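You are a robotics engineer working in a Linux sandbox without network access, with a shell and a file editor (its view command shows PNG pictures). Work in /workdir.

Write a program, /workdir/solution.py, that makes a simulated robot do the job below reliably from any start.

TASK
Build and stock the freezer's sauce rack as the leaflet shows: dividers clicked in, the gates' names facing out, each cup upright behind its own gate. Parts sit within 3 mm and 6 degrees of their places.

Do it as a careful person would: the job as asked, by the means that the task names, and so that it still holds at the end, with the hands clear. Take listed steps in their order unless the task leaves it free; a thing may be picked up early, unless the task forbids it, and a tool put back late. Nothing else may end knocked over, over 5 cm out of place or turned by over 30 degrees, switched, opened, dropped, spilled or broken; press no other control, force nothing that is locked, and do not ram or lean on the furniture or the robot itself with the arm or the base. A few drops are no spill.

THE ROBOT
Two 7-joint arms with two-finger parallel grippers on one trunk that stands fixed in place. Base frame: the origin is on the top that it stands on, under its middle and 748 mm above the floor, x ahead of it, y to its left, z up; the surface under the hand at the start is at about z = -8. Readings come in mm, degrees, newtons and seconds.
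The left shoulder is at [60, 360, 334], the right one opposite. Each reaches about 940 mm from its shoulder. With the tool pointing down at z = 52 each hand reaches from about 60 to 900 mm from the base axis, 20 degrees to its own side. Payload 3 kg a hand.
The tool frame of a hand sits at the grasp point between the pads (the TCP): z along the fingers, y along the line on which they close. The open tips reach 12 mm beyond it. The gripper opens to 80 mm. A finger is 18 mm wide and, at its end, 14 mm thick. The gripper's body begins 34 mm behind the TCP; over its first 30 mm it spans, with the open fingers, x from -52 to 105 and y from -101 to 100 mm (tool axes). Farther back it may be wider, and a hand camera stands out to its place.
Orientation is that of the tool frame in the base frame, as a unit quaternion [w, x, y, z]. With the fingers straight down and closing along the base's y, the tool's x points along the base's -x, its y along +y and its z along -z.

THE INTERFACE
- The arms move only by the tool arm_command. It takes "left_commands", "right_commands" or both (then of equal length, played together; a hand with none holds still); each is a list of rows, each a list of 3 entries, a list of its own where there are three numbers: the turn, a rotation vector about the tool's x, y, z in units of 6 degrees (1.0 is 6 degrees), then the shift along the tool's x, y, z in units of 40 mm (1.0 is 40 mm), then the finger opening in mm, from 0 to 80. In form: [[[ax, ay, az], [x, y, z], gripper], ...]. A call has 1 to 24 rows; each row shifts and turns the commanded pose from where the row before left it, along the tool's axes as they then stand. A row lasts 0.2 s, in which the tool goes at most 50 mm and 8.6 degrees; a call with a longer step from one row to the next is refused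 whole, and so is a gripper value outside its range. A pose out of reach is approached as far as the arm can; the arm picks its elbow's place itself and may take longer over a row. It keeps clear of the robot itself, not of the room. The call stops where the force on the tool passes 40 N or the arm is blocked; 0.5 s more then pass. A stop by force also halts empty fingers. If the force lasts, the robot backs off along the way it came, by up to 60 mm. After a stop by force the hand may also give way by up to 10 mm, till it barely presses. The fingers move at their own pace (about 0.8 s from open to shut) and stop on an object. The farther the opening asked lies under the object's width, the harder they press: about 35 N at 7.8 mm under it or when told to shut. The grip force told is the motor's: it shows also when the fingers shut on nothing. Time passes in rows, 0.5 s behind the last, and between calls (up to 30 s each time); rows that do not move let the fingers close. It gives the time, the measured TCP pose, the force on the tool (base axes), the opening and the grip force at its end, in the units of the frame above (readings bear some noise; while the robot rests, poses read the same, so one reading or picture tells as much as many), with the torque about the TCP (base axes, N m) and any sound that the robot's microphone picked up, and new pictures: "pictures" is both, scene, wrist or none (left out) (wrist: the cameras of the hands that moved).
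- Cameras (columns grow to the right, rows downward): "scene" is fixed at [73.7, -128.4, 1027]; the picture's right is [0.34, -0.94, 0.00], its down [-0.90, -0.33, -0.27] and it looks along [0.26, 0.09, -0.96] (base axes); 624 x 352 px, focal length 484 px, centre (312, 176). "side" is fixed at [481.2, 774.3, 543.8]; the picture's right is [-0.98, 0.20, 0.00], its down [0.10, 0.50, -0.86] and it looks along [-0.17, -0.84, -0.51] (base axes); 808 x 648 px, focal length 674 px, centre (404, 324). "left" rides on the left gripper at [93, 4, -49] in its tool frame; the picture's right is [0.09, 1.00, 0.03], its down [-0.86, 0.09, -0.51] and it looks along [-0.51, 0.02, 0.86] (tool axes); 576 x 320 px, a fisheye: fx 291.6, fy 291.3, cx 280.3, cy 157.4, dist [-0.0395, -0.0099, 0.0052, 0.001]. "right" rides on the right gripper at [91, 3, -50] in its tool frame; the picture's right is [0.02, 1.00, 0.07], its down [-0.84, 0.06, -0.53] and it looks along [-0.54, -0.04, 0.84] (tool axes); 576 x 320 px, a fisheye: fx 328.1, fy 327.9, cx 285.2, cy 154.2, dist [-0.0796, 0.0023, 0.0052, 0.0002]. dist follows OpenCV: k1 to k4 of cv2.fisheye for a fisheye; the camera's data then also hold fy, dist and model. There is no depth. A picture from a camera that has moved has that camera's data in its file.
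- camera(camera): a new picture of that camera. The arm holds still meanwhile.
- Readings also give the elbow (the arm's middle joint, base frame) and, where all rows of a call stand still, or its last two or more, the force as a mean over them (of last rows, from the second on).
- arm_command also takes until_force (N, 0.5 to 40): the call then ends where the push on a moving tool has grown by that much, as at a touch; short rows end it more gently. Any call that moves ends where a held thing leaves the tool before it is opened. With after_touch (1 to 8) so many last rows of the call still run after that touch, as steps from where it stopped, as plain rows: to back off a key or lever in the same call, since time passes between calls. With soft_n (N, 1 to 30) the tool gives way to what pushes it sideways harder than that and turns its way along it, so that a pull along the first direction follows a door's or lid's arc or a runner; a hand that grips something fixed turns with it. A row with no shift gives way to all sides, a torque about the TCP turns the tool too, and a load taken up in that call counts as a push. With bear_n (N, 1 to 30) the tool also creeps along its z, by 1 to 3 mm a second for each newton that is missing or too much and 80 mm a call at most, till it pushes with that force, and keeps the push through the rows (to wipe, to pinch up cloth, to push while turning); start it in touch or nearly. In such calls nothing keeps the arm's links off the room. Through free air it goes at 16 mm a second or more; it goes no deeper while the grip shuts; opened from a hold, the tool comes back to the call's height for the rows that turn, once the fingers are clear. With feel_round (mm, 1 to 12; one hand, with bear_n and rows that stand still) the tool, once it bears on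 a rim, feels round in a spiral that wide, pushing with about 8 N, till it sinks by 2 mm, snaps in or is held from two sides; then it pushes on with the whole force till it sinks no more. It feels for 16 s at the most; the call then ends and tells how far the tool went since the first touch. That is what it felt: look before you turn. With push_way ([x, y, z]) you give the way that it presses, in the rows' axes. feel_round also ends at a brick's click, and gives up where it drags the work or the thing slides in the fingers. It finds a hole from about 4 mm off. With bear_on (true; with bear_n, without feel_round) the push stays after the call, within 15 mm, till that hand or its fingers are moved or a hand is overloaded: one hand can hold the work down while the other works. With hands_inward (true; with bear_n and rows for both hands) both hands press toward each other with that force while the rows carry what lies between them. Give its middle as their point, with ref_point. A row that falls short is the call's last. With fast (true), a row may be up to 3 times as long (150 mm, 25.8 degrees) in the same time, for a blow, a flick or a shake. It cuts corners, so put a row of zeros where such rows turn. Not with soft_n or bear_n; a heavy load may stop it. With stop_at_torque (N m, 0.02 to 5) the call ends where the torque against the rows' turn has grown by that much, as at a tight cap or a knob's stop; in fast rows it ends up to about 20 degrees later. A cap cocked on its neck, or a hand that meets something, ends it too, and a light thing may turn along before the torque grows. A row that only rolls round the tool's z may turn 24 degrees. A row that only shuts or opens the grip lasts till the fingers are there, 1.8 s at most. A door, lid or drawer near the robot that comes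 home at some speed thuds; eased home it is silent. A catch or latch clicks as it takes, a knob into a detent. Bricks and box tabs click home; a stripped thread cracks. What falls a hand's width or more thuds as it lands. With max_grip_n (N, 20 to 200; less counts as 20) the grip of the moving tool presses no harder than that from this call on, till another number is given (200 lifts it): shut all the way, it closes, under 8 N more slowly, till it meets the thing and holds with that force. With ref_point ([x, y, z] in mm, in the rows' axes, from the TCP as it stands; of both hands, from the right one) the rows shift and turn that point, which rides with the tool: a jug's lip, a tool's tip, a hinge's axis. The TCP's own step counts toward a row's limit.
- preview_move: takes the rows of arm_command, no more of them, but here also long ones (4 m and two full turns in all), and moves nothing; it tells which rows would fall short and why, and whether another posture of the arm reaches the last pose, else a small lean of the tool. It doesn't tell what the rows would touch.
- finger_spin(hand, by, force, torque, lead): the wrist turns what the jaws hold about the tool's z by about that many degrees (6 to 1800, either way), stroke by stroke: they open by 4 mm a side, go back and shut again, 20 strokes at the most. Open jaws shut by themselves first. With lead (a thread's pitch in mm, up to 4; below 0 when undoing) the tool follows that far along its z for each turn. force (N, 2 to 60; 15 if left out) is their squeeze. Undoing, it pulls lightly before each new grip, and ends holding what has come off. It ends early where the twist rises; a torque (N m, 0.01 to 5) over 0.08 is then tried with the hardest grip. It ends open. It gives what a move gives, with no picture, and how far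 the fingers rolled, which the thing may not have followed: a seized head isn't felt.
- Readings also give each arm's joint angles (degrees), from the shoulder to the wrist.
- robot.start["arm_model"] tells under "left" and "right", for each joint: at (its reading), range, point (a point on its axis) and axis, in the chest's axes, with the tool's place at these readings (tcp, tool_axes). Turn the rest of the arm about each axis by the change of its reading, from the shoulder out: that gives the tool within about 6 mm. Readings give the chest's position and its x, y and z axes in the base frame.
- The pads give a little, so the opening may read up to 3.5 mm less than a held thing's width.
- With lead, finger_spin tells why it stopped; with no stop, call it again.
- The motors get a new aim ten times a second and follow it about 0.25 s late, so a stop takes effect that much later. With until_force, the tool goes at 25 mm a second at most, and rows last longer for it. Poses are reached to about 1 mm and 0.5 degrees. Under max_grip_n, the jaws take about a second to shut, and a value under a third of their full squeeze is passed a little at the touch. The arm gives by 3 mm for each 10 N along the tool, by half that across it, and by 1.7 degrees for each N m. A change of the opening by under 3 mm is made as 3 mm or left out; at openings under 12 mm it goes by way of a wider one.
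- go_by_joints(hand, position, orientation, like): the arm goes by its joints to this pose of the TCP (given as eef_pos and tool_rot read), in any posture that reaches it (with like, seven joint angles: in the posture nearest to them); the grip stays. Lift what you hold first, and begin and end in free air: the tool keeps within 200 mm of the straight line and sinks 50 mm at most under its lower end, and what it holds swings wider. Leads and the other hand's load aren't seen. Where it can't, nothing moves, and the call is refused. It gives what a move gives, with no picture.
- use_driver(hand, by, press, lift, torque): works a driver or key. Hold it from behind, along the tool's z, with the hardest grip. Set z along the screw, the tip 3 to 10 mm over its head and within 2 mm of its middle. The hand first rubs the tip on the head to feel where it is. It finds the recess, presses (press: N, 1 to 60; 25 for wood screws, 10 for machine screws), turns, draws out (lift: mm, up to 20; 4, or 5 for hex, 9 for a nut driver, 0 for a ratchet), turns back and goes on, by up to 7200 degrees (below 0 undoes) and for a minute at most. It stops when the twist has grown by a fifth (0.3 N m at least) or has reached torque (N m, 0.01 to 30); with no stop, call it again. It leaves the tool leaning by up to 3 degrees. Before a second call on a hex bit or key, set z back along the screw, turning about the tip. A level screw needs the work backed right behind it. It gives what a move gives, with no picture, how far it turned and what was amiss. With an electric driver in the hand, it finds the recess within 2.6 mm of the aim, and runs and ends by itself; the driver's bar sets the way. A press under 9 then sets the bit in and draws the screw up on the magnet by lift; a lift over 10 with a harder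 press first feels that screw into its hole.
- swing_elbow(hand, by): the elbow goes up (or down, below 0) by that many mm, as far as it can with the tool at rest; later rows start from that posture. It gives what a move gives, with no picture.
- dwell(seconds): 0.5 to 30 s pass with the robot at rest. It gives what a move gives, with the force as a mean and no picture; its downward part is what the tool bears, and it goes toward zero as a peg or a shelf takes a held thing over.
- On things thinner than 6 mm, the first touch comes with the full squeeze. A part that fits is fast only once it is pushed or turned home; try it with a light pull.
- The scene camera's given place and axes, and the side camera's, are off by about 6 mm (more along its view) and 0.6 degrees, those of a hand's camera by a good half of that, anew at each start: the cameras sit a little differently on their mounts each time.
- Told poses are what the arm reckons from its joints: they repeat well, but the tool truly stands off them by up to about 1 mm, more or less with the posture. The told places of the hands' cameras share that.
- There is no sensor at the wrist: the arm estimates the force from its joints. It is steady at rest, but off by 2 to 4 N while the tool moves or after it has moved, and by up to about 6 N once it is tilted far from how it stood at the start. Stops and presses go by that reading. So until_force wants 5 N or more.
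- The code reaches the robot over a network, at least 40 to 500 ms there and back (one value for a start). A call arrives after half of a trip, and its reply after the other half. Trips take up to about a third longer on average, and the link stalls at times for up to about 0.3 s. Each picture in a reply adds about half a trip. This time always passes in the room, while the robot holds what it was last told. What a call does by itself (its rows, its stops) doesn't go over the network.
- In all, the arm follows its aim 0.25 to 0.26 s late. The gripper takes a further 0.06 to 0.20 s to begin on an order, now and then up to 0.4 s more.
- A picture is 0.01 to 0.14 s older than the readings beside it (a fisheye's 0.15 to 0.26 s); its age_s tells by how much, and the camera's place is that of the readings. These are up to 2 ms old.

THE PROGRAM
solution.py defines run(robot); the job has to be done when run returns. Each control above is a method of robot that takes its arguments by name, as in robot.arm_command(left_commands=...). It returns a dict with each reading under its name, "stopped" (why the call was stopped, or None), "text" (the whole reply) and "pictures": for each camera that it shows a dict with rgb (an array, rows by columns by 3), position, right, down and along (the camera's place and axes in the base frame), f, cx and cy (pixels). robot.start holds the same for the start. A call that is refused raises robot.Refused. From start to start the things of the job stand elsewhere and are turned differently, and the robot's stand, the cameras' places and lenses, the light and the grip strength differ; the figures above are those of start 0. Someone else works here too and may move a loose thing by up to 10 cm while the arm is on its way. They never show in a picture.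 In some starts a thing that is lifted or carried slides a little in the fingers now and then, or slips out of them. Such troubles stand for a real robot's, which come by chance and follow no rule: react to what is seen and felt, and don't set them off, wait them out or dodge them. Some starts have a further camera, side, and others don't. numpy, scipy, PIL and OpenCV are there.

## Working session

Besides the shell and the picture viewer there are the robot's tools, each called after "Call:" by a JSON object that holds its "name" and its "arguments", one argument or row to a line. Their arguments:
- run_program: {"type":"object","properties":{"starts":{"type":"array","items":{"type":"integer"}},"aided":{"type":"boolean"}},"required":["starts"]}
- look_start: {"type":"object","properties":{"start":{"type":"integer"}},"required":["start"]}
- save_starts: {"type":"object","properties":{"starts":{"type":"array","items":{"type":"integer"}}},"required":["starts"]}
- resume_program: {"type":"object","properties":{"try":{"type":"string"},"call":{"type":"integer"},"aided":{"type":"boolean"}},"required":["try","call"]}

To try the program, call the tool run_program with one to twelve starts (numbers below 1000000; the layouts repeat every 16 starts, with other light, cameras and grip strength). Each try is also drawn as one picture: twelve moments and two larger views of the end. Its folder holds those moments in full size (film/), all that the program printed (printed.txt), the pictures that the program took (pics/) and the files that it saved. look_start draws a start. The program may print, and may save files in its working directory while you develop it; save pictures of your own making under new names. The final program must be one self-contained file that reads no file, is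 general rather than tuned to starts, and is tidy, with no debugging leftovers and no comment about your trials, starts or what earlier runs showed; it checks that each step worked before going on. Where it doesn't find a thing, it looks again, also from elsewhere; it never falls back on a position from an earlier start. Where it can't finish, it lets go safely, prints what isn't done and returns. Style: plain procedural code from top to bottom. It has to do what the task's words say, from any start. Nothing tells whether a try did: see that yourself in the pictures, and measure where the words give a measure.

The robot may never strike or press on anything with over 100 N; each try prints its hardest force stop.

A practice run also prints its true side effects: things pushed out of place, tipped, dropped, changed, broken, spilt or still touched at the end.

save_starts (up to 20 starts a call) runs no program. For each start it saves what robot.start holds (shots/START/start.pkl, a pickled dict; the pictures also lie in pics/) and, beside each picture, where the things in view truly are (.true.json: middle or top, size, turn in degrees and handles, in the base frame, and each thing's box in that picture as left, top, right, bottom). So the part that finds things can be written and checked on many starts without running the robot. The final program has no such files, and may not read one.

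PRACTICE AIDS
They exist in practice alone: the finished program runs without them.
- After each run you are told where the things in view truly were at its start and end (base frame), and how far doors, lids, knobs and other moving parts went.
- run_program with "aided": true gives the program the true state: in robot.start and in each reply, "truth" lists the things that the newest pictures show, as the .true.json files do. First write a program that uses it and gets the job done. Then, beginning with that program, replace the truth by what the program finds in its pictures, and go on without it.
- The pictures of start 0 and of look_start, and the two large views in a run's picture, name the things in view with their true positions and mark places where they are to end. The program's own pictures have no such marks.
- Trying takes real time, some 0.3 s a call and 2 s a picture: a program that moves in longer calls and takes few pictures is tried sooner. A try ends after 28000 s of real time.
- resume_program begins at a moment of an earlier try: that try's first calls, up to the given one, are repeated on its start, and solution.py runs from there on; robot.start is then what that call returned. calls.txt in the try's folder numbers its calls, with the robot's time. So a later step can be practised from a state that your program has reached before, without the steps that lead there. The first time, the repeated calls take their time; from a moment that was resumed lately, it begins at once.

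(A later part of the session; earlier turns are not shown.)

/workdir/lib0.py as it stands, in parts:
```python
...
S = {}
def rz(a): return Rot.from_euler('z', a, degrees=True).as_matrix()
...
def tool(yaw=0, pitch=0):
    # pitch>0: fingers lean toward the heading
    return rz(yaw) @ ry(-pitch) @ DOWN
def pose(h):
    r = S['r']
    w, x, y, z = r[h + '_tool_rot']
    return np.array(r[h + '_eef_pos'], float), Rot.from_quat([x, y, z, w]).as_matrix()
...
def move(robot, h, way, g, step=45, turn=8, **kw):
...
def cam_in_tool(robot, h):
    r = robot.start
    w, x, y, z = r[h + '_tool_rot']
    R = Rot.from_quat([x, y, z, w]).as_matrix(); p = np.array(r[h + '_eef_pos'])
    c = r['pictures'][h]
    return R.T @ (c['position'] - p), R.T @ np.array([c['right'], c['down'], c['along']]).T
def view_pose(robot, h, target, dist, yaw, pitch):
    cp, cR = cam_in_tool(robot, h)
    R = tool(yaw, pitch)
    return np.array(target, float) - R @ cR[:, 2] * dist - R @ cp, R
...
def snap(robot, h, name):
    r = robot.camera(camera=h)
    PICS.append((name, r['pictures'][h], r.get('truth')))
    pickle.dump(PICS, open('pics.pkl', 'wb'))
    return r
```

View /workdir/runs/002_start0/film.png

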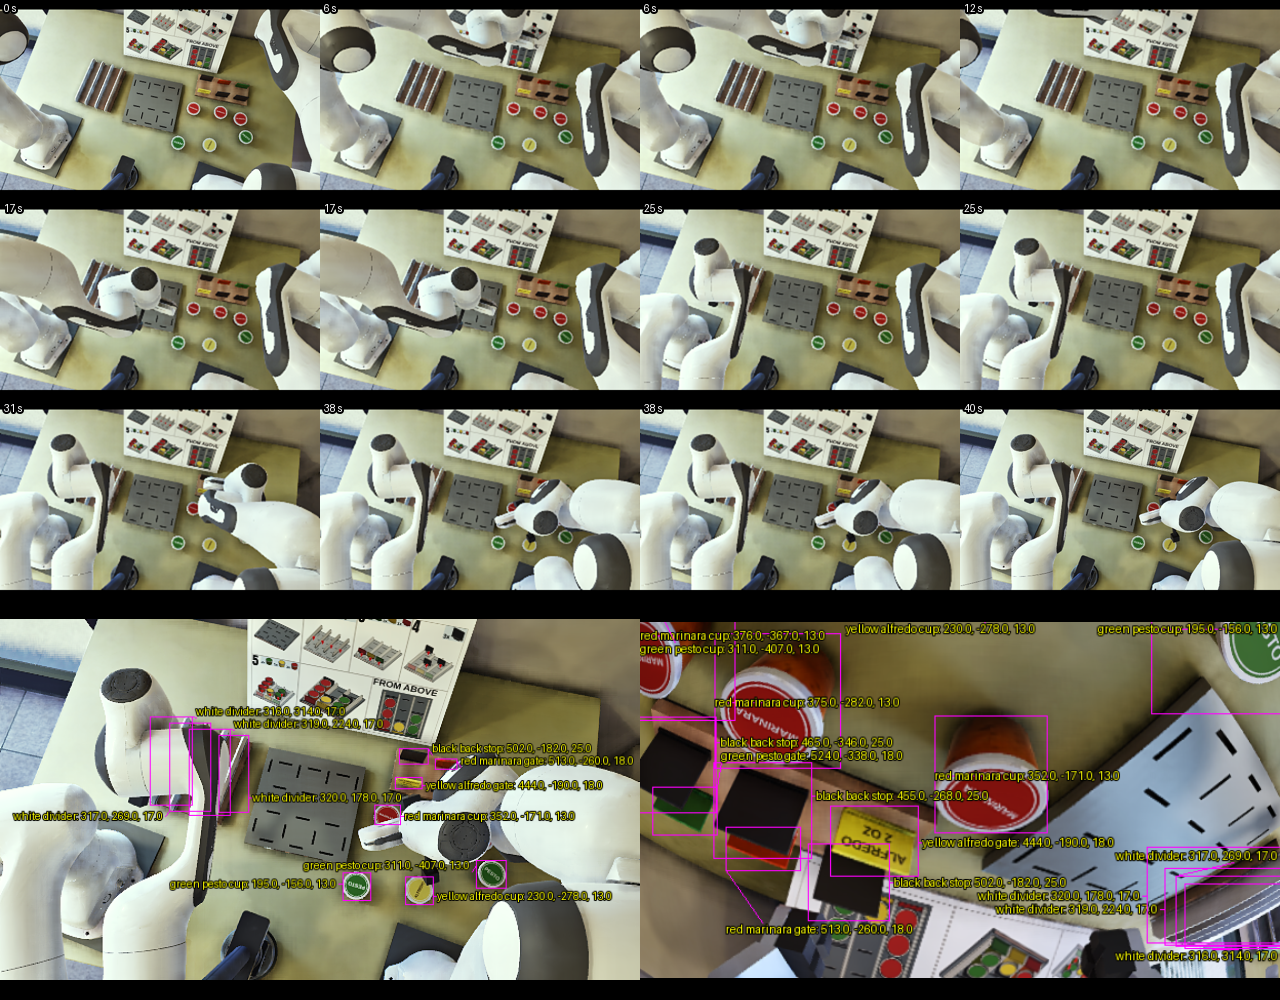

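```bash
cd /workdir; cat > mont.py <<'EOF'
import pickle,cv2,numpy as np,sys
def mont(ims,cols,out,scale=1.5,rot=True,names=None):
    L=[]
    for i,im in enumerate(ims):
        im=np.ascontiguousarray(im[::-1,::-1,::-1] if rot else im[:,:,::-1])
        im=cv2.resize(im,None,fx=scale,fy=scale,interpolation=cv2.INTER_CUBIC if scale>=1 else cv2.INTER_AREA)
        if names: cv2.putText(im,str(names[i]),(5,20),0,0.6,(255,0,255),2)
        L.append(im)
    H=max(i.shape[0] for i in L);W=max(i.shape[1] for i in L)
    L=[cv2.copyMakeBorder(i,0,H-i.shape[0],0,W-i.shape[1],0) for i in L]
    while len(L)%cols: L.append(np.zeros_like(L[0]))
    cv2.imwrite(out,np.vstack([np.hstack(L[j:j+cols]) for j in range(0,len(L),cols)]))
if __name__=='__main__':
    P=pickle.load(open(sys.argv[1],'rb'))
    D={p[0]:p[1] for p in P}
    n=sys.argv[3].split(',')
    mont([D[k]['rgb'] for k in n],2,sys.argv[2],float(sys.argv[4]) if len(sys.argv)>4 else 1.5,names=n)
EOF
python3 mont.py runs/002_start0/pics.pkl v/a.png leaf1,leaf2,leaf3,leaf4; python3 mont.py runs/002_start0/pics.pkl v/b.png a0,a1,a2,a3,a4,b0,b1,b2
```

```text
(no output)
```

View /workdir/v/a.png

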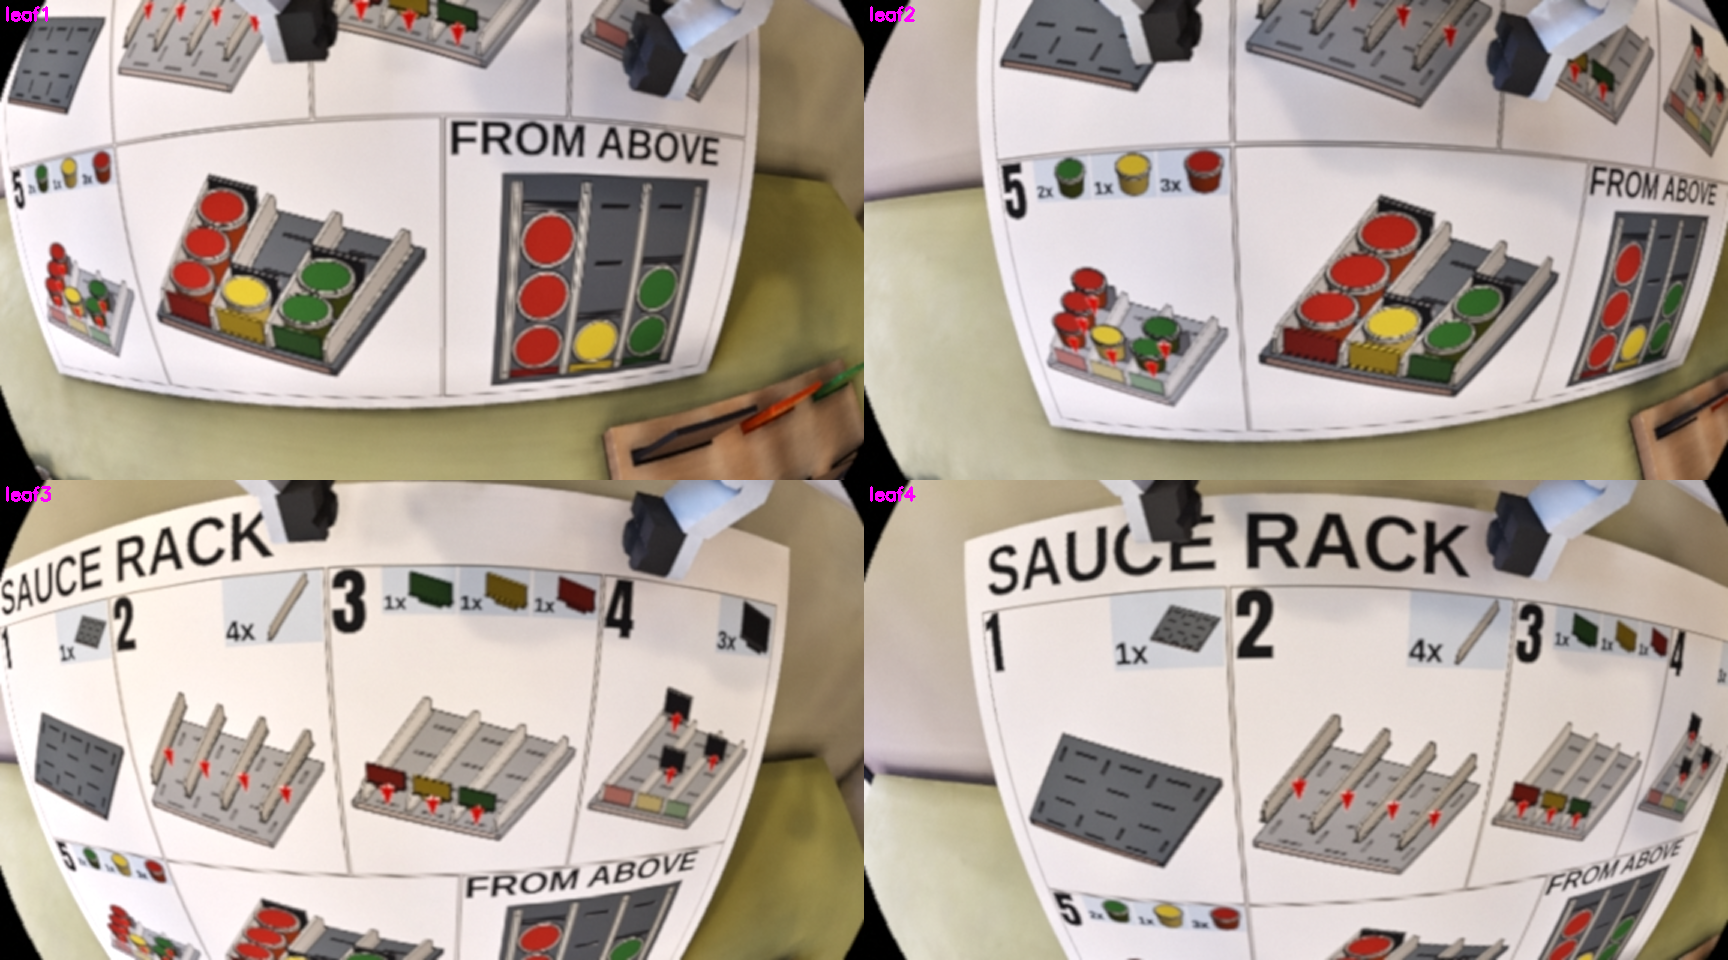

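View /workdir/v/b.png

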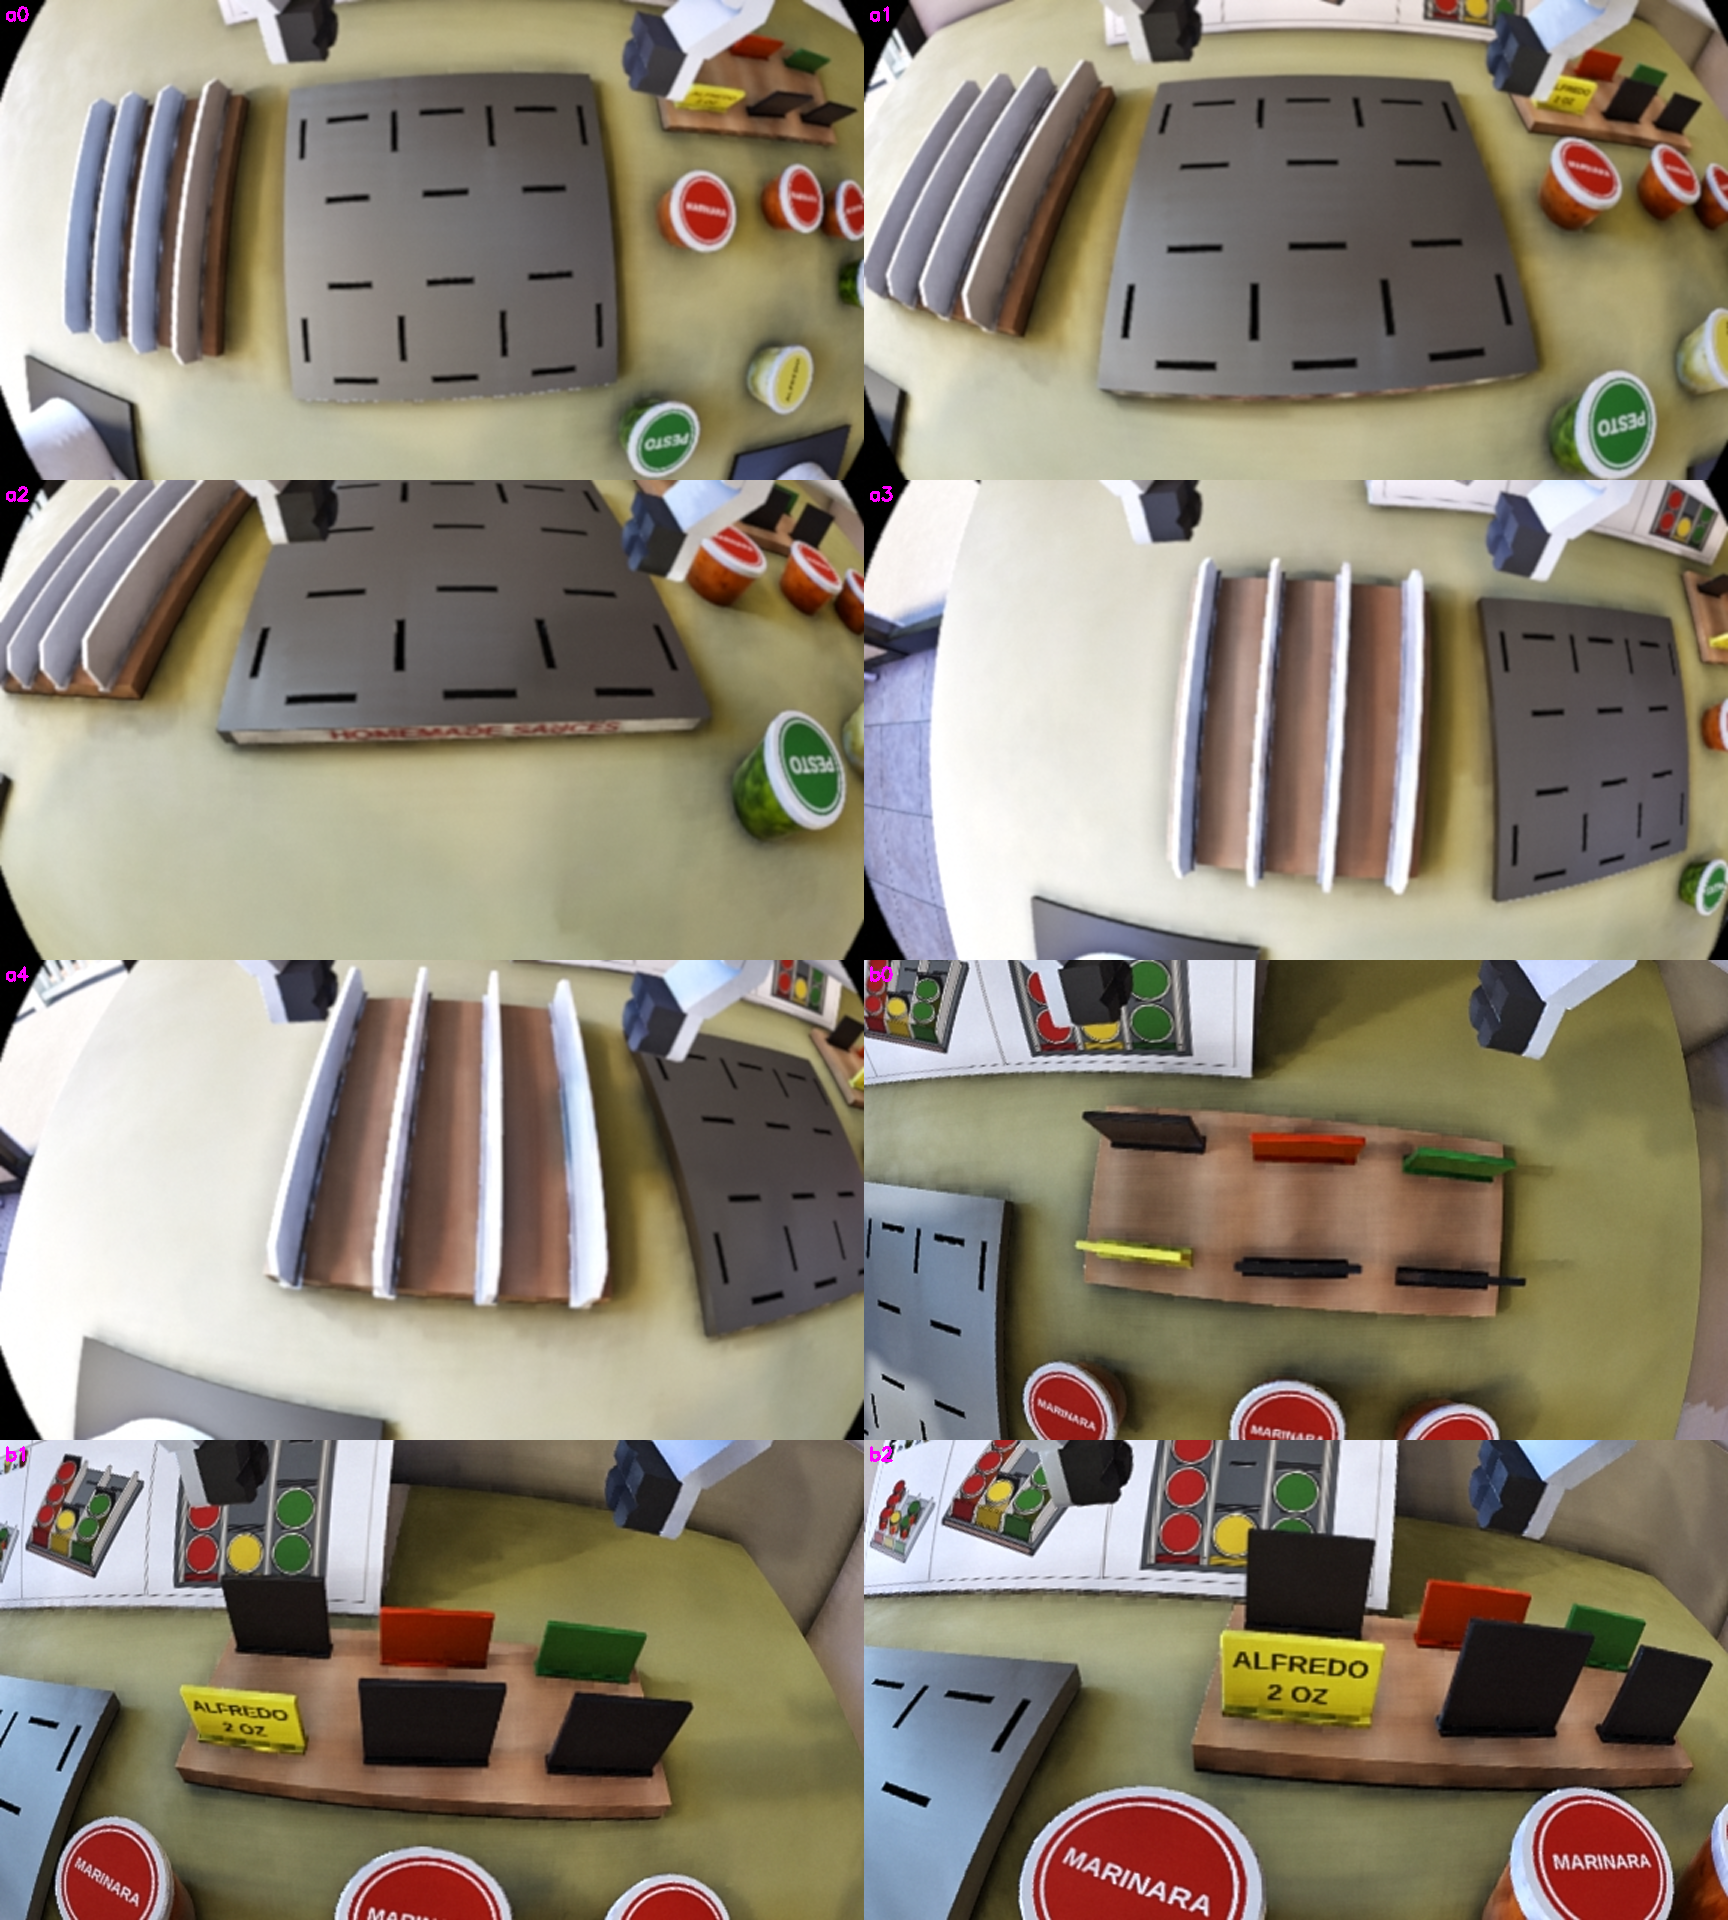

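```bash
cd /workdir; cat > geo.py <<'EOF'
import numpy as np, cv2, pickle
def axes(c): return np.array([c['right'],c['down'],c['along']],float)
def project(c,P):
    q=(np.asarray(P,float)-c['position'])@axes(c).T
    if 'dist' in c:
        r=np.hypot(q[...,0],q[...,1])+1e-9
        t=np.arctan2(r,q[...,2]);k=c['dist']
        s=t*(1+k[0]*t**2+k[1]*t**4+k[2]*t**6+k[3]*t**8)/r
    else: s=1/q[...,2]
    return np.stack([c['cx']+c['f']*s*q[...,0],c['cy']+c.get('fy',c['f'])*s*q[...,1]],-1)
def rays(c,uv):
    uv=np.asarray(uv,float)
    x=(uv[...,0]-c['cx'])/c['f'];y=(uv[...,1]-c['cy'])/c.get('fy',c['f'])
    if 'dist' in c:
        d=np.hypot(x,y)+1e-9;t=d.copy();k=c['dist']
        for _ in range(12): t=d/(1+k[0]*t**2+k[1]*t**4+k[2]*t**6+k[3]*t**8)
        v=np.stack([np.sin(t)*x/d,np.sin(t)*y/d,np.cos(t)],-1)
    else:
        v=np.stack([x,y,np.ones_like(x)],-1);v/=np.linalg.norm(v,axis=-1,keepdims=True)
    return v@axes(c)
def onplane(c,uv,z):
    d=rays(c,uv);return c['position']+d*((z-c['position'][2])/d[...,2:3])
def ortho(c,x0,x1,y0,y1,z,res=0.5):
    X,Y=np.meshgrid(np.arange(x1,x0,-res),np.arange(y1,y0,-res),indexing='ij')
    uv=project(c,np.stack([X,Y,np.full_like(X,z)],-1)).astype(np.float32)
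    return cv2.remap(c['rgb'],uv[...,0],uv[...,1],cv2.INTER_CUBIC)
EOF
python3 -c "
from geo import *
from scipy.optimize import least_squares
D={p[0]:p[1] for p in pickle.load(open('runs/002_start0/pics.pkl','rb'))}
obs={}
for n in ['a0','a1','a2']:
    c=D[n];o=ortho(c,190,470,-130,140,4,0.25);g=o.astype(np.float32).mean(2)
    bg=cv2.morphologyEx(g,cv2.MORPH_CLOSE,np.ones((41,41)))
    m=(g<0.5*bg).astype(np.uint8)
    N,lab,st,ce=cv2.connectedComponentsWithStats(m)
    obs[n]=[]
    for i in range(1,N):
        pts=np.argwhere(lab==i).astype(np.float32)
        (cx,cy),(w,h),a=cv2.minAreaRect(pts)
        if 20<max(w,h)/4<36 and 1.5<min(w,h)/4<7:
            P=np.array([470-ce[i][1]/4,140-ce[i][0]/4,4])
            obs[n].append((P,project(c,P),max(w,h)/4,st[i,4]/16/(max(w,h)/4)))
    print(n,len(obs[n]))
out=[]
for P,uv,l,w in obs['a0']:
    L=[(D['a0'],uv)]
    for n in ['a1','a2']:
        for Q,u,_,_ in obs[n]:
            if np.linalg.norm(P-Q)<6: L.append((D[n],u))
    r=least_squares(lambda X:np.concatenate([project(c,X)-u for c,u in L]),P)
    out.append([*r.x,l,w]);print(r.x.round(2),len(L),np.abs(r.fun).max().round(2),round(l,1),round(w,1))
out=np.array(out);c=out[:,:2].mean(0)
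best=None
for a in np.arange(-5,5,0.05):
    t=np.radians(a);R=np.array([[np.cos(t),-np.sin(t)],[np.sin(t),np.cos(t)]]);q=(out[:,:2]-c)@R
    y=np.sort(q[:,1]);d=np.diff(y);s=d[d<10].sum()
    if best is None or s<best[0]:best=(s,a,q)
print(c,best[1]);print(best[2].round(2))
"

```

```text
a0 20
a1 20
a2 19
[409.95 -83.1    3.8 ] 3 0.67 29.1 3.5
[416.98 -49.38   4.13] 3 0.56 28.8 3.5
[401.05 -18.96   3.84] 3 0.46 29.1 3.4
[407.97  14.66   4.2 ] 3 0.79 29.1 3.4
[391.58  44.85   4.4 ] 3 0.2 28.8 3.6
[399.03  78.05   4.39] 3 0.45 28.7 3.5
[384.35 109.85   2.06] 2 0.13 28.8 3.3
[360.65 -56.93   3.9 ] 3 0.6 29.0 3.6
[351.68   7.25   3.91] 3 0.47 28.9 3.6
[342.76  69.99   4.13] 3 1.0 29.1 3.5
[304.29 -64.78   3.79] 3 0.65 28.9 3.5
[295.38  -0.9    3.86] 3 0.63 29.0 3.5
[286.52  62.95   3.87] 3 0.51 28.4 3.5
[ 273.98 -101.5     3.34] 3 0.86 28.9 3.5
[265.08 -37.53   3.37] 3 0.43 29.1 3.4
[256.36  26.41   2.73] 3 0.6 28.8 3.6
[247.42  90.26   3.4 ] 3 0.59 28.8 3.3
[242.43 -73.09   3.48] 3 0.79 29.1 3.6
[233.54  -9.33   3.57] 3 0.7 28.8 3.6
[224.65  54.28   3.79] 3 0.5 28.8 3.4
[324.78357347   3.15177274] -3.4500000000000055
[[  90.2   -80.97]
 [  95.2   -46.89]
 [  77.46  -17.48]
 [  82.35   16.49]
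 [  64.17   45.64]
 [  69.61   79.23]
 [  53.03  110.09]
 [  39.42  -57.82]
 [  26.6     5.71]
 [  13.93   67.8 ]
 [ -16.37  -69.04]
 [ -29.1    -5.82]
 [ -41.79   57.39]
 [ -44.41 -107.52]
 [ -57.14  -44.2 ]
 [ -69.69   19.1 ]
 [ -82.46   82.3 ]
 [ -77.61  -81.06]
 [ -90.32  -17.95]
 [-103.03   45.01]]
```

```bash
cd /workdir; cat > kin.py <<'EOF'
import numpy as np
UPPER = np.array([82.5, 0, 316.0]); FORE = np.array([-82.5, 0, 384.0]); HAND = np.array([-88.0, 0, 207.0])
SH = {'left': np.array([60., 360, 334]), 'right': np.array([60., -360, 334])}
SIGN = {'left': np.array([-1, 1, -1, 1, -1, 1, -1.]), 'right': np.ones(7)}
LO = np.array([-164, -99, -164, 6, -164, -33, -209.]); HI = np.array([164, 99, 164, 174, 164, 179, 119.])
def turn(axis, deg):
    a = np.radians(deg); R = np.zeros(np.shape(a) + (3, 3)); i, j = (axis + 1) % 3, (axis + 2) % 3
    R[..., axis, axis] = 1; R[..., i, i] = R[..., j, j] = np.cos(a); R[..., j, i] = np.sin(a); R[..., i, j] = -np.sin(a)
    return R
def fk(h, q):
    q = np.asarray(q, float) * SIGN[h]
    R3 = turn(2, q[..., 0]) @ turn(1, q[..., 1]) @ turn(2, q[..., 2])
    e = SH[h] + R3 @ UPPER
    R4 = R3 @ turn(1, q[..., 3]); w = e + R4 @ FORE
    R6 = R4 @ turn(2, q[..., 4]) @ turn(1, q[..., 5])
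    return w + R6 @ HAND, R6 @ turn(2, q[..., 6]), e, w
def T(R): return np.swapaxes(R, -1, -2)
def ik(h, p, R, step=3):
    q7 = np.tile(np.arange(LO[6], HI[6], step) * SIGN[h][6], 2)
    R6 = R @ turn(2, -q7)
    d = p - R6 @ HAND - SH[h]
    a, b = np.linalg.norm(UPPER), np.linalg.norm(FORE)
    with np.errstate(invalid='ignore'):
        q4 = np.degrees(np.arccos(((d * d).sum(1) - a * a - b * b) / (2 * a * b)) + np.arctan2(UPPER[0], UPPER[2]) - np.arctan2(FORE[0], FORE[2]))
        u = turn(1, -q4) @ UPPER + FORE
        v = (T(R6) @ d[..., None])[..., 0]
        q5 = np.degrees(np.arcsin(-v[:, 1] / u[:, 0]))
    n = len(q7) // 2
    q5[n:] = (360 - q5[n:]) % 360 - 180
    q6 = np.degrees(np.arctan2(u[:, 0] * np.cos(np.radians(q5)), u[:, 2]) - np.arctan2(v[:, 0], v[:, 2]))
    q6 = (q6 + 100) % 360 - 100
    R3 = R6 @ turn(1, -q6) @ turn(2, -q5) @ turn(1, -q4)
    out = []
    for s in (1, -1):
        q123 = np.degrees([np.arctan2(s * R3[:, 1, 2], s * R3[:, 0, 2]), s * np.arccos(np.clip(R3[:, 2, 2], -1, 1)), np.arctan2(s * R3[:, 2, 1], -s * R3[:, 2, 0])])
        out.append(np.column_stack([*q123, q4, q5, q6, q7]) * SIGN[h])
    q = np.vstack(out)
    return q[((q >= LO) & (q <= HI)).all(1)]
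EOF
python3 -c "
from kin import *
from lib0 import tool
import pickle
np.set_printoptions(suppress=True,linewidth=150)
for i in range(0,16,3):
    s=pickle.load(open(f'shots/{i}/start.pkl','rb'))
    for h in SH:
        m=s['arm_model'][h];p,R,e,w=fk(h,m['at']);print(i,h,m['point'][0],(p-s[h+'_eef_pos']).round(2),np.abs(R.T-m['tool_axes']).max().round(4))
for p in [(260,346,30),(260,346,90),(260,346,150)]:
    q=ik('left',np.array(p),tool(52),10)
    P,R,e,w=fk('left',q);print(np.abs(P-p).max());print(np.hstack([q,e]).round(0)[np.abs(q[:,0])<100])
"

```

```text
0 left [60.0, 360.0, 0.0] [ 0.19  0.06 -0.08] 0.0001
0 right [60.0, -360.0, 0.0] [-0.1  -0.05  0.01] 0.0001
3 left [60.0, 360.0, 0.0] [ 0.02 -0.11 -0.  ] 0.0001
3 right [60.0, -360.0, 0.0] [-0.11  0.05 -0.12] 0.0001
6 left [60.0, 360.0, 0.0] [-0.02 -0.19  0.06] 0.0002
6 right [60.0, -360.0, 0.0] [-0.04 -0.23 -0.19] 0.0
9 left [60.0, 360.0, 0.0] [-0.02  0.23 -0.04] 0.0001
9 right [60.0, -360.0, 0.0] [0.14 0.24 0.17] 0.0001
12 left [60.0, 360.0, 0.0] [0.12 0.02 0.08] 0.0001
12 right [60.0, -360.0, 0.0] [-0.12 -0.15  0.05] 0.0002
15 left [60.0, 360.0, 0.0] [ 0.04  0.14 -0.06] 0.0001
15 right [60.0, -360.0, 0.0] [ 0.15 -0.14 -0.04] 0.0001
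5.115907697472721e-13
[[ -30.   13.   11.  168. -119.    3. -209.  199.  424.  623.]
 [ -16.   14.   -0.  166. -126.   -0. -199.  209.  405.  621.]
 [  -9.   15.   -6.  164. -133.   -2. -189.  216.  392.  619.]
 [  -4.   15.   -7.  162. -140.   -3. -179.  221.  382.  617.]
 [  -1.   16.   -8.  161. -148.   -4. -169.  225.  374.  615.]
 [   1.   16.   -7.  160. -155.   -4. -159.  228.  368.  614.]
 [   2.   17.   -5.  159. -162.   -5. -149.  230.  362.  613.]
 [   6.   17.    5.  159.  162.   -5.  -99.  228.  335.  613.]
 [   7.   16.    7.  160.  155.   -4.  -89.  225.  329.  614.]
 [   9.   16.    8.  161.  148.   -4.  -79.  222.  323.  615.]
 [  12.   15.    7.  162.  140.   -3.  -69.  217.  315.  617.]
 [  17.   15.    6.  164.  133.   -2.  -59.  210.  307.  619.]
 [  24.   14.    0.  166.  126.   -0.  -49.  202.  295.  621.]
 [  38.   13.  -11.  168.  119.    3.  -39.  189.  278.  623.]
 [  62.   15.  -31.  170.  113.    8.  -29.  168.  249.  622.]
 [  90.   22.  -54.  173.  108.   18.  -19.  126.  199.  610.]
 [ -90.  -22.  126.  173.  108.   18.  -19.  126.  199.  610.]]
4.547473508864641e-13
[[  81.   28.  -94.  171. -110.  -30. -209.  164.  232.  616.]
 [  80.   20.  -94.  169. -120.  -24. -199.  159.  271.  632.]
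 [  78.   16.  -91.  167. -129.  -20. -189.  158.  293.  638.]
 [  75.   12.  -86.  165. -138.  -19. -179.  158.  309.  641.]
 [  71.   10.  -79.  163. -146.  -18. -169.  159.  320.  643.]
 [  65.    8.  -70.  162. -154.  -17. -159.  161.  329.  643.]
 [  55.    6.  -58.  161. -161.  -16. -149.  162.  337.  643.]
 [ -47.    6.   58.  161.  161.  -16.  -99.  164.  369.  643.]
 [ -57.    8.   70.  162.  154.  -17.  -89.  164.  376.  643.]
 [ -63.   10.   79.  163.  146.  -18.  -79.  164.  386.  643.]
 [ -67.   12.   86.  165.  138.  -19.  -69.  165.  397.  641.]
 [ -70.   16.   91.  167.  129.  -20.  -59.  166.  412.  638.]
 [ -72.   20.   94.  169.  120.  -24.  -49.  170.  434.  632.]
 [ -73.   28.   94.  171.  110.  -30.  -39.  180.  472.  616.]
 [ -99.  -28.   86.  171. -110.  -30. -209.  164.  232.  616.]
 [-100.  -20.   86.  169. -120.  -24. -199.  159.  271.  632.]]
3.410605131648481e-13
[[ -67.  -21.   58.  164. -145.  -32. -169.   97.  266.  645.]
 [ -60.  -16.   53.  162. -153.  -30. -159.   95.  290.  651.]
 [ -49.  -13.   45.  161. -161.  -29. -149.   95.  311.  655.]
 [  57.  -13.  -45.  161.  161.  -29.  -99.  101.  403.  655.]
 [  68.  -16.  -53.  162.  153.  -30.  -89.  105.  424.  651.]
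 [  75.  -21.  -58.  164.  146.  -32.  -79.  110.  448.  645.]]
```

```bash
cd /workdir; cat > lib1.py <<'EOF'
def best(h, p, R):
    q = ik(h, np.array(p, float), R)
    margin = np.minimum(q - LO, HI - q)
    e = fk(h, q)[2]
    cost = (np.maximum(0, 20 - margin) ** 2).sum(1) + (660 - e[:, 2]) * 0.1 + np.abs(q[:, 2]) * 0.5 + np.abs(q[:, 4]) * 0.3
    return q[np.argmin(cost)]
def go(robot, h, p, R):
    q = best(h, p, R)
    x, y, z, w = Rot.from_matrix(R).as_quat()
    t0 = S['r']['t']
    try:
        r = robot.go_by_joints(hand=h, position=[float(v) for v in p], orientation=[w, x, y, z], like=q.tolist())
    except robot.Refused as e:
        print('REFUSED', h, np.round(p), q.round(0), e); return
    S['r'] = r
    P, Q = pose(h)
    print(h, 'go', np.round(p, 1), 'err', (P - p).round(2), np.degrees(Rot.from_matrix(Q @ R.T).as_rotvec()).round(2), 'q', q.round(0), (r[h + '_joint angles'] - q).round(1), 'dt', round(r['t'] - t0, 1), r['stopped'])
    return r
def extra(r):
    return [l for l in r['text'].split('\n') if not l.startswith(('left_', 'right_', 'chest', 't:'))]
def cam_pose(robot, h, target, dist, yaw, elev):
    cp, cR = cam_in_tool(robot, h)
    return view_pose(robot, h, target, dist, yaw, 90 - elev - 31)
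np.set_printoptions(suppress=True, linewidth=200)
EOF
cat lib0.py kin.py lib1.py > solution.py; cat >> solution.py <<'EOF'
def run(robot):
    S['r'] = robot.start
    L, Rr = 'left', 'right'
    r = go(robot, Rr, [420, -360, 250], tool(0)); print(extra(r))
    go(robot, L, [420, 180, 300], tool(0))
    go(robot, L, [320, 178, 100], tool(1.7))
    for k in range(3):
        r = robot.arm_command(left_commands=[[[0,0,0],[0,0,0],20]]); S['r'] = r
        print('zero', r['left_eef_pos'], r['left_tool_rot'], r['left_opening'], r['t'])
    for k in range(8):
        r = robot.arm_command(left_commands=[[[0,0,0],[0,0.2/40*(1 if k<4 else -1),0],20]]); S['r'] = r
        print('step', r['left_eef_pos'], r['left_tool_rot'], r['left_ft_force'], r['t'])
    snap(robot, L, 'hover')
    for k in range(4): move(robot, L, [([320, 178, 32], tool(1.7))], 20, step=20)
    snap(robot, L, 'at')
    r = robot.arm_command(left_commands=[[[0,0,0],[0,0,0],0]]); S['r'] = r
    print(r['text'])
    snap(robot, L, 'grip')
    r = move(robot, L, [([320, 178, 60], tool(1.7))], 0, step=8); print(extra(r))
    r = move(robot, L, [([320, 178, 100], tool(1.7)), ([330, 0, 100], tool(0))], 0); print(extra(r))
    snap(robot, L, 'held')
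    for i, x in enumerate([330, 400, 260]):
        go(robot, Rr, *cam_pose(robot, Rr, [x, 0, 80], 260, 90, 25))
        r = snap(robot, Rr, 'obs%d' % i)
    print([t for t in r['truth'] if 'div' in t['name']])
    print(pose(L))
    go(robot, Rr, [420, -360, 250], tool(0))
    c = np.array([233.55, -9.37, 0]) + rz(7.85) @ [96.1, -96.8, 0]
    for k in range(3): move(robot, L, [(c + [0, 0, 46], tool(7.85))], 0, step=30)
    snap(robot, L, 'over')
    r = move(robot, L, [(c + [0, 0, 25], tool(7.85))], 0, step=2, until_force=8); print(extra(r), r['left_torque'])
    snap(robot, L, 'touch')
    r = move(robot, L, [(c + [0, 0, 20], tool(7.85))], 0, step=1, until_force=20); print(extra(r), r['left_torque'])
    r = snap(robot, L, 'push')
    print([t for t in r['truth'] if 'div' in t['name']])
    snap(robot, 'side', 'side')
EOF
```

```text
(no output)
```

Call:
{"name": "run_program", "arguments": {
  "starts": [0],
  "aided": true
}}

```text
start 0: the program ran to its end; ended at 50 s after 41 calls; force stops 0; side effects: lane divider3 is still touched; picture: runs/003_start0/film.png
truly, at the start (base frame, mm): red marinara gate middle [513.0, -260.0, 18.0], turned 101.0 degrees; black back stop middle [502.0, -182.0, 25.0], turned 98.0 degrees; red marinara cup middle [375.0, -282.0, 13.0], turned -88.0 degrees; red marinara cup middle [352.0, -171.0, 13.0], turned -93.0 degrees; red marinara cup middle [376.0, -367.0, 13.0], turned -75.0 degrees; yellow alfredo gate middle [444.0, -190.0, 18.0], turned -82.0 degrees; black back stop middle [455.0, -268.0, 25.0], turned -78.0 degrees; yellow alfredo cup middle [230.0, -278.0, 13.0], turned -10.0 degrees; green pesto gate middle [524.0, -338.0, 18.0], turned 98.0 degrees; black back stop middle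 [465.0, -346.0, 25.0], turned -82.0 degrees; green pesto cup middle [311.0, -407.0, 13.0], turned -111.0 degrees; green pesto cup middle [195.0, -156.0, 13.0], turned 93.0 degrees; white divider middle [316.0, 314.0, 17.0], turned 92.0 degrees; white divider middle [317.0, 269.0, 17.0], turned 92.0 degrees; white divider middle [319.0, 224.0, 17.0], turned 92.0 degrees; white divider middle [320.0, 178.0, 17.0], turned 91.0 degrees
truly, at the end (base frame, mm): red marinara gate middle [513.0, -260.0, 18.0], turned 101.0 degrees; black back stop middle [502.0, -182.0, 25.0], turned 98.0 degrees; red marinara cup middle [375.0, -282.0, 13.0], turned -88.0 degrees; red marinara cup middle [352.0, -171.0, 13.0], turned -93.0 degrees; red marinara cup middle [376.0, -367.0, 13.0], turned -75.0 degrees; yellow alfredo gate middle [444.0, -190.0, 18.0], turned -82.0 degrees; black back stop middle [455.0, -268.0, 25.0], turned -78.0 degrees; yellow alfredo cup middle [230.0, -278.0, 13.0], turned -10.0 degrees; green pesto gate middle [524.0, -338.0, 18.0], turned 98.0 degrees; black back stop middle [465.0, -346.0, 25.0], turned -82.0 degrees; green pesto cup middle [311.0, -407.0, 13.0], turned -111.0 degrees; green pesto cup middle [195.0, -156.0, 13.0], turned 93.0 degrees; white divider middle [316.0, 314.0, 17.0], turned 92.0 degrees; white divider middle [317.0, 269.0, 17.0], turned 92.0 degrees; white divider middle [319.0, 224.0, 17.0], turned 92.0 degrees; white divider middle [342.0, -93.0, 27.0], turned 98.0 degrees
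1.0, 85.0], 'size': [10.0, 207.0, 41.0], 'yaw': 90.0, 'tilt': 1, 'foot_top_z': [63.0, 107.0]}]
(array([330.3,  -0.1,  99.3]), array([[-0.999984  , -0.00399596, -0.00400396],
       [-0.00400396,  0.99999   ,  0.00199198],
       [ 0.00399596,  0.00200798, -0.99999   ]]))
REFUSED right [ 420 -360  250] [  2. -27.  -2. 159.  -1.  48.   1.] it found no way there; nothing moved
left goal [342.  -92.1  46. ] err [ 0.53 -0.06  0.4 ] [-0.11 -0.12 -0.4 ] F [-0.2, -0.5, -0.5] j [53.1, 27.8, 4.3, 129.5, -5.3, 22.7, 69.3] t 42.3
left goal [342.  -92.1  46. ] err [-0.47 -0.36  0.2 ] [-0.11 -0.12  0.17] F [0.1, 0.0, -0.9] j [53.2, 27.8, 4.3, 129.6, -5.2, 22.6, 69.8] t 43.1
left goal [342.  -92.1  46. ] err [0.43 0.04 0.  ] [0.23 0.02 0.17] F [0.1, -0.9, -0.8] j [53.2, 27.9, 4.2, 129.2, -5.3, 23.4, 69.8] t 43.9
stopped stopped in row 5 (left hand): the force on the tool changed by as much as was asked; the commanded pose now lies on the row's line, as far along as the tool got
left goal [342.  -92.1  25. ] err [ 0.23 -0.46 16.1 ] [ 0.47 -0.2   0.3 ] F [0.0, 0.4, 3.2] j [53.9, 28.7, 3.7, 129.0, -5.7, 22.7, 70.5] t 45.8
["left joints allow a turn about the tool's z of: [320.0, -20.0]", "stopped in row 5 (left hand): the force on the tool changed by as much as was asked; the commanded pose now lies on the row's line, as far along as the tool got"] [0.05, -0.25, 0.19]
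stopped stopped in row 10 (left hand): the force on the tool changed by as much as was asked; the commanded pose now lies on the row's line, as far along as the tool got
left goal [342.  -92.1  20. ] err [ 0.03 -0.36 21.  ] [0.21 0.24 0.3 ] F [-0.6, -0.7, 0.6] j [31.5, 31.7, 23.5, 127.7, -28.6, 25.9, 86.2] t 49.2
["left joints allow a turn about the tool's z of: [320.0, -50.0]", "stopped in row 10 (left hand): the force on the tool changed by as much as was asked; the commanded pose now lies on the row's line, as far along as the tool got"] [0.16, -0.16, 0.17]
[{'name': 'white divider', 'centre': [316.0, 314.0, 17.0], 'size': [10.0, 207.0, 41.0], 'yaw': 92.0, 'tilt': 0, 'foot_top_z': [-3.0, 38.0]}, {'name': 'white divider', 'centre': [317.0, 269.0, 17.0], 'size': [10.0, 207.0, 41.0], 'yaw': 92.0, 'tilt': 0, 'foot_top_z': [-3.0, 38.0]}, {'name': 'white divider', 'centre': [319.0, 224.0, 17.0], 'size': [10.0, 207.0, 41.0], 'yaw': 92.0, 'tilt': 0, 'foot_top_z': [-3.0, 38.0]}, {'name': 'white divider', 'centre': [342.0, -93.0, 27.0], 'size': [10.0, 207.0, 41.0], 'yaw': 98.0, 'tilt': 0, 'foot_top_z': [6.0, 47.0]}]
```

```bash
cd /workdir; head -52 runs/003_start0/printed.txt | grep -v -E "^(right_|chest)" | cut -c1-220; python3 mont.py runs/003_start0/pics.pkl v/a.png hover,held,obs0,obs1,over,push
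```

```text
right go [ 420 -360  250] err [-0.5  0.2  0.7] [-0.11 -0.23  0.11] q [  2. -27.  -2. 159.  -1.  48.   1.] [-0.2 -0.2  0.3  0.2  0.  -0.1 -0.1] dt 1.6 None
[]
left go [420 180 300] err [ 0.  -0.2  0.1] [0.11 0.   0.  ] q [ 30. -23.  -4. 148.  -2.  55.  28.] [-1.2  0.   1.3 -0.   0.6  0.  -0.4] dt 2.1 None
REFUSED left [320 178 100] [-73.  52.  87. 163. -80.  53.  88.] it found no way there; nothing moved
zero [420.0, 180.0, 299.9] [0.001, 0.0, 1.0, 0.0] 20.1 5.2
zero [420.0, 180.0, 299.9] [0.001, 0.0, 1.0, 0.0] 20.1 6.0
zero [420.0, 180.0, 299.9] [0.001, 0.0, 1.0, 0.0] 20.1 6.9
step [420.0, 180.0, 299.9] [0.001, 0.0, 1.0, 0.0] [-0.1, -0.9, 0.3] 7.7
step [420.0, 180.0, 299.9] [0.001, 0.0, 1.0, 0.0] [0.0, -0.9, 0.2] 8.5
step [420.0, 180.0, 299.9] [0.001, 0.0, 1.0, 0.0] [0.0, -0.7, 0.3] 9.3
step [419.7, 181.0, 299.8] [0.001, 0.0, 1.0, 0.0] [-0.4, -0.9, 0.3] 10.2
step [419.7, 180.9, 299.8] [0.001, 0.0, 1.0, 0.0] [-0.4, -0.8, 0.3] 11.0
step [419.7, 180.9, 299.8] [0.001, 0.0, 1.0, 0.0] [-0.4, -0.9, 0.3] 11.8
step [420.0, 179.8, 299.8] [0.001, 0.0, 1.0, 0.001] [-0.5, -0.4, 0.7] 12.6
step [420.0, 179.9, 299.9] [0.001, 0.0, 1.0, 0.0] [-0.6, -0.6, 0.5] 13.4
left goal [320. 178.  32.] err [-0.9  0.5 -0.4] [ 0.23  0.23 -0.1 ] F [-1.8, -2.7, 1.6] j [34.0, 12.9, -0.1, 167.7, -4.0, -0.3, 39.5] t 17.2
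left goal [320. 178.  32.] err [-0.3 -0.5  0.7] [-0.34 -0.01 -0.21] F [-1.5, -2.9, 0.9] j [32.8, 12.7, 1.0, 167.8, -3.9, -0.7, 39.2] t 18.0
left goal [320. 178.  32.] err [ 0.6 -0.1 -0.5] [0.11 0.23 0.36] F [-1.4, -2.6, 0.8] j [34.0, 12.9, -0.1, 167.5, -3.7, -0.2, 39.7] t 18.9
left goal [320. 178.  32.] err [-0.5  0.  -0.2] [-0.22 -0.46 -0.21] F [-1.0, -1.0, 0.3] j [35.0, 13.0, -1.0, 168.0, -4.0, -1.4, 39.6] t 19.7
t: 20.9
left_eef_pos: [319.6, 178.1, 31.7]
left_tool_rot: [0.004, -0.014, 1.0, -0.002]
left_ft_force: [-0.8, -0.9, 0.2]
left_mean force: [-0.8, -0.85, 0.22]
left_torque: [0.08, -0.12, 0.19]
left_opening: 4.0
left_grasp_force: 35.4
left_joint angles: [35.1, 13.0, -1.1, 168.0, -4.0, -1.5, 39.7]
left_elbow: [185.0, 274.0, 622.9]
left joints allow a turn about the tool's z of: [300.0, -130.0]
left goal [320. 178.  60.] err [0.  0.7 0.6] [ 0.11  0.12 -0.1 ] F [-0.3, -1.1, -3.1] j [31.9, 5.0, 2.3, 169.3, -2.3, 5.8, 38.1] t 22.5
["left joints allow a turn about the tool's z of: [300.0, -130.0]"]
left goal [330.   0. 100.] err [ 0.2 -0.4 -0.8] [0.23 0.23 0.23] F [-0.5, 0.6, -0.8] j [46.1, 10.7, 6.5, 146.7, -2.9, 22.9, 55.4] t 24.1
["left joints allow a turn about the tool's z of: [300.0, -70.0]"]
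right go [ 321.  -135.5  192.8] err [ 0.03 -0.45 -0.4 ] [-0.23 -0.18 -0.23] q [ -67.   20.   83.  148. -146.  -24.   73.] [-0.3 -2.2 -1.1  1.   5.  -0.7 -5.5] dt 4.2 None
right go [ 391.  -135.5  192.8] err [-0.17 -0.05 -0.4 ] [-0.03 -0.23 -0.07] q [  33.  -13.   -4.  160.   64.   32. -116.] [-2.1 -0.1  2.3  0.1  0.7  0.1 -0.4] dt 6.3 None
right go [ 251.  -135.5  192.8] err [ 0.13 -0.05 -0.2 ] [ 0.13 -0.03 -0.18] q [  91.  -23.  -72.  160. -146.  -19.   76.] [-0.4  0.2 -0.1  0.3  1.2  0.  -1.5] dt 6.0 None
[{'name': 'white divider', 'centre': [316.0, 314.0, 17.0], 'size': [10.0, 207.0, 41.0], 'yaw': 92.0, 'tilt': 0, 'foot_top_z': [-3.0, 38.0]}, {'name': 'white divider', 'centre': [317.0, 269.0, 17.0], 'size': [10.0, 207.0,
(array([330.3,  -0.1,  99.3]), array([[-0.999984  , -0.00399596, -0.00400396],
       [-0.00400396,  0.99999   ,  0.00199198],
       [ 0.00399596,  0.00200798, -0.99999   ]]))
```

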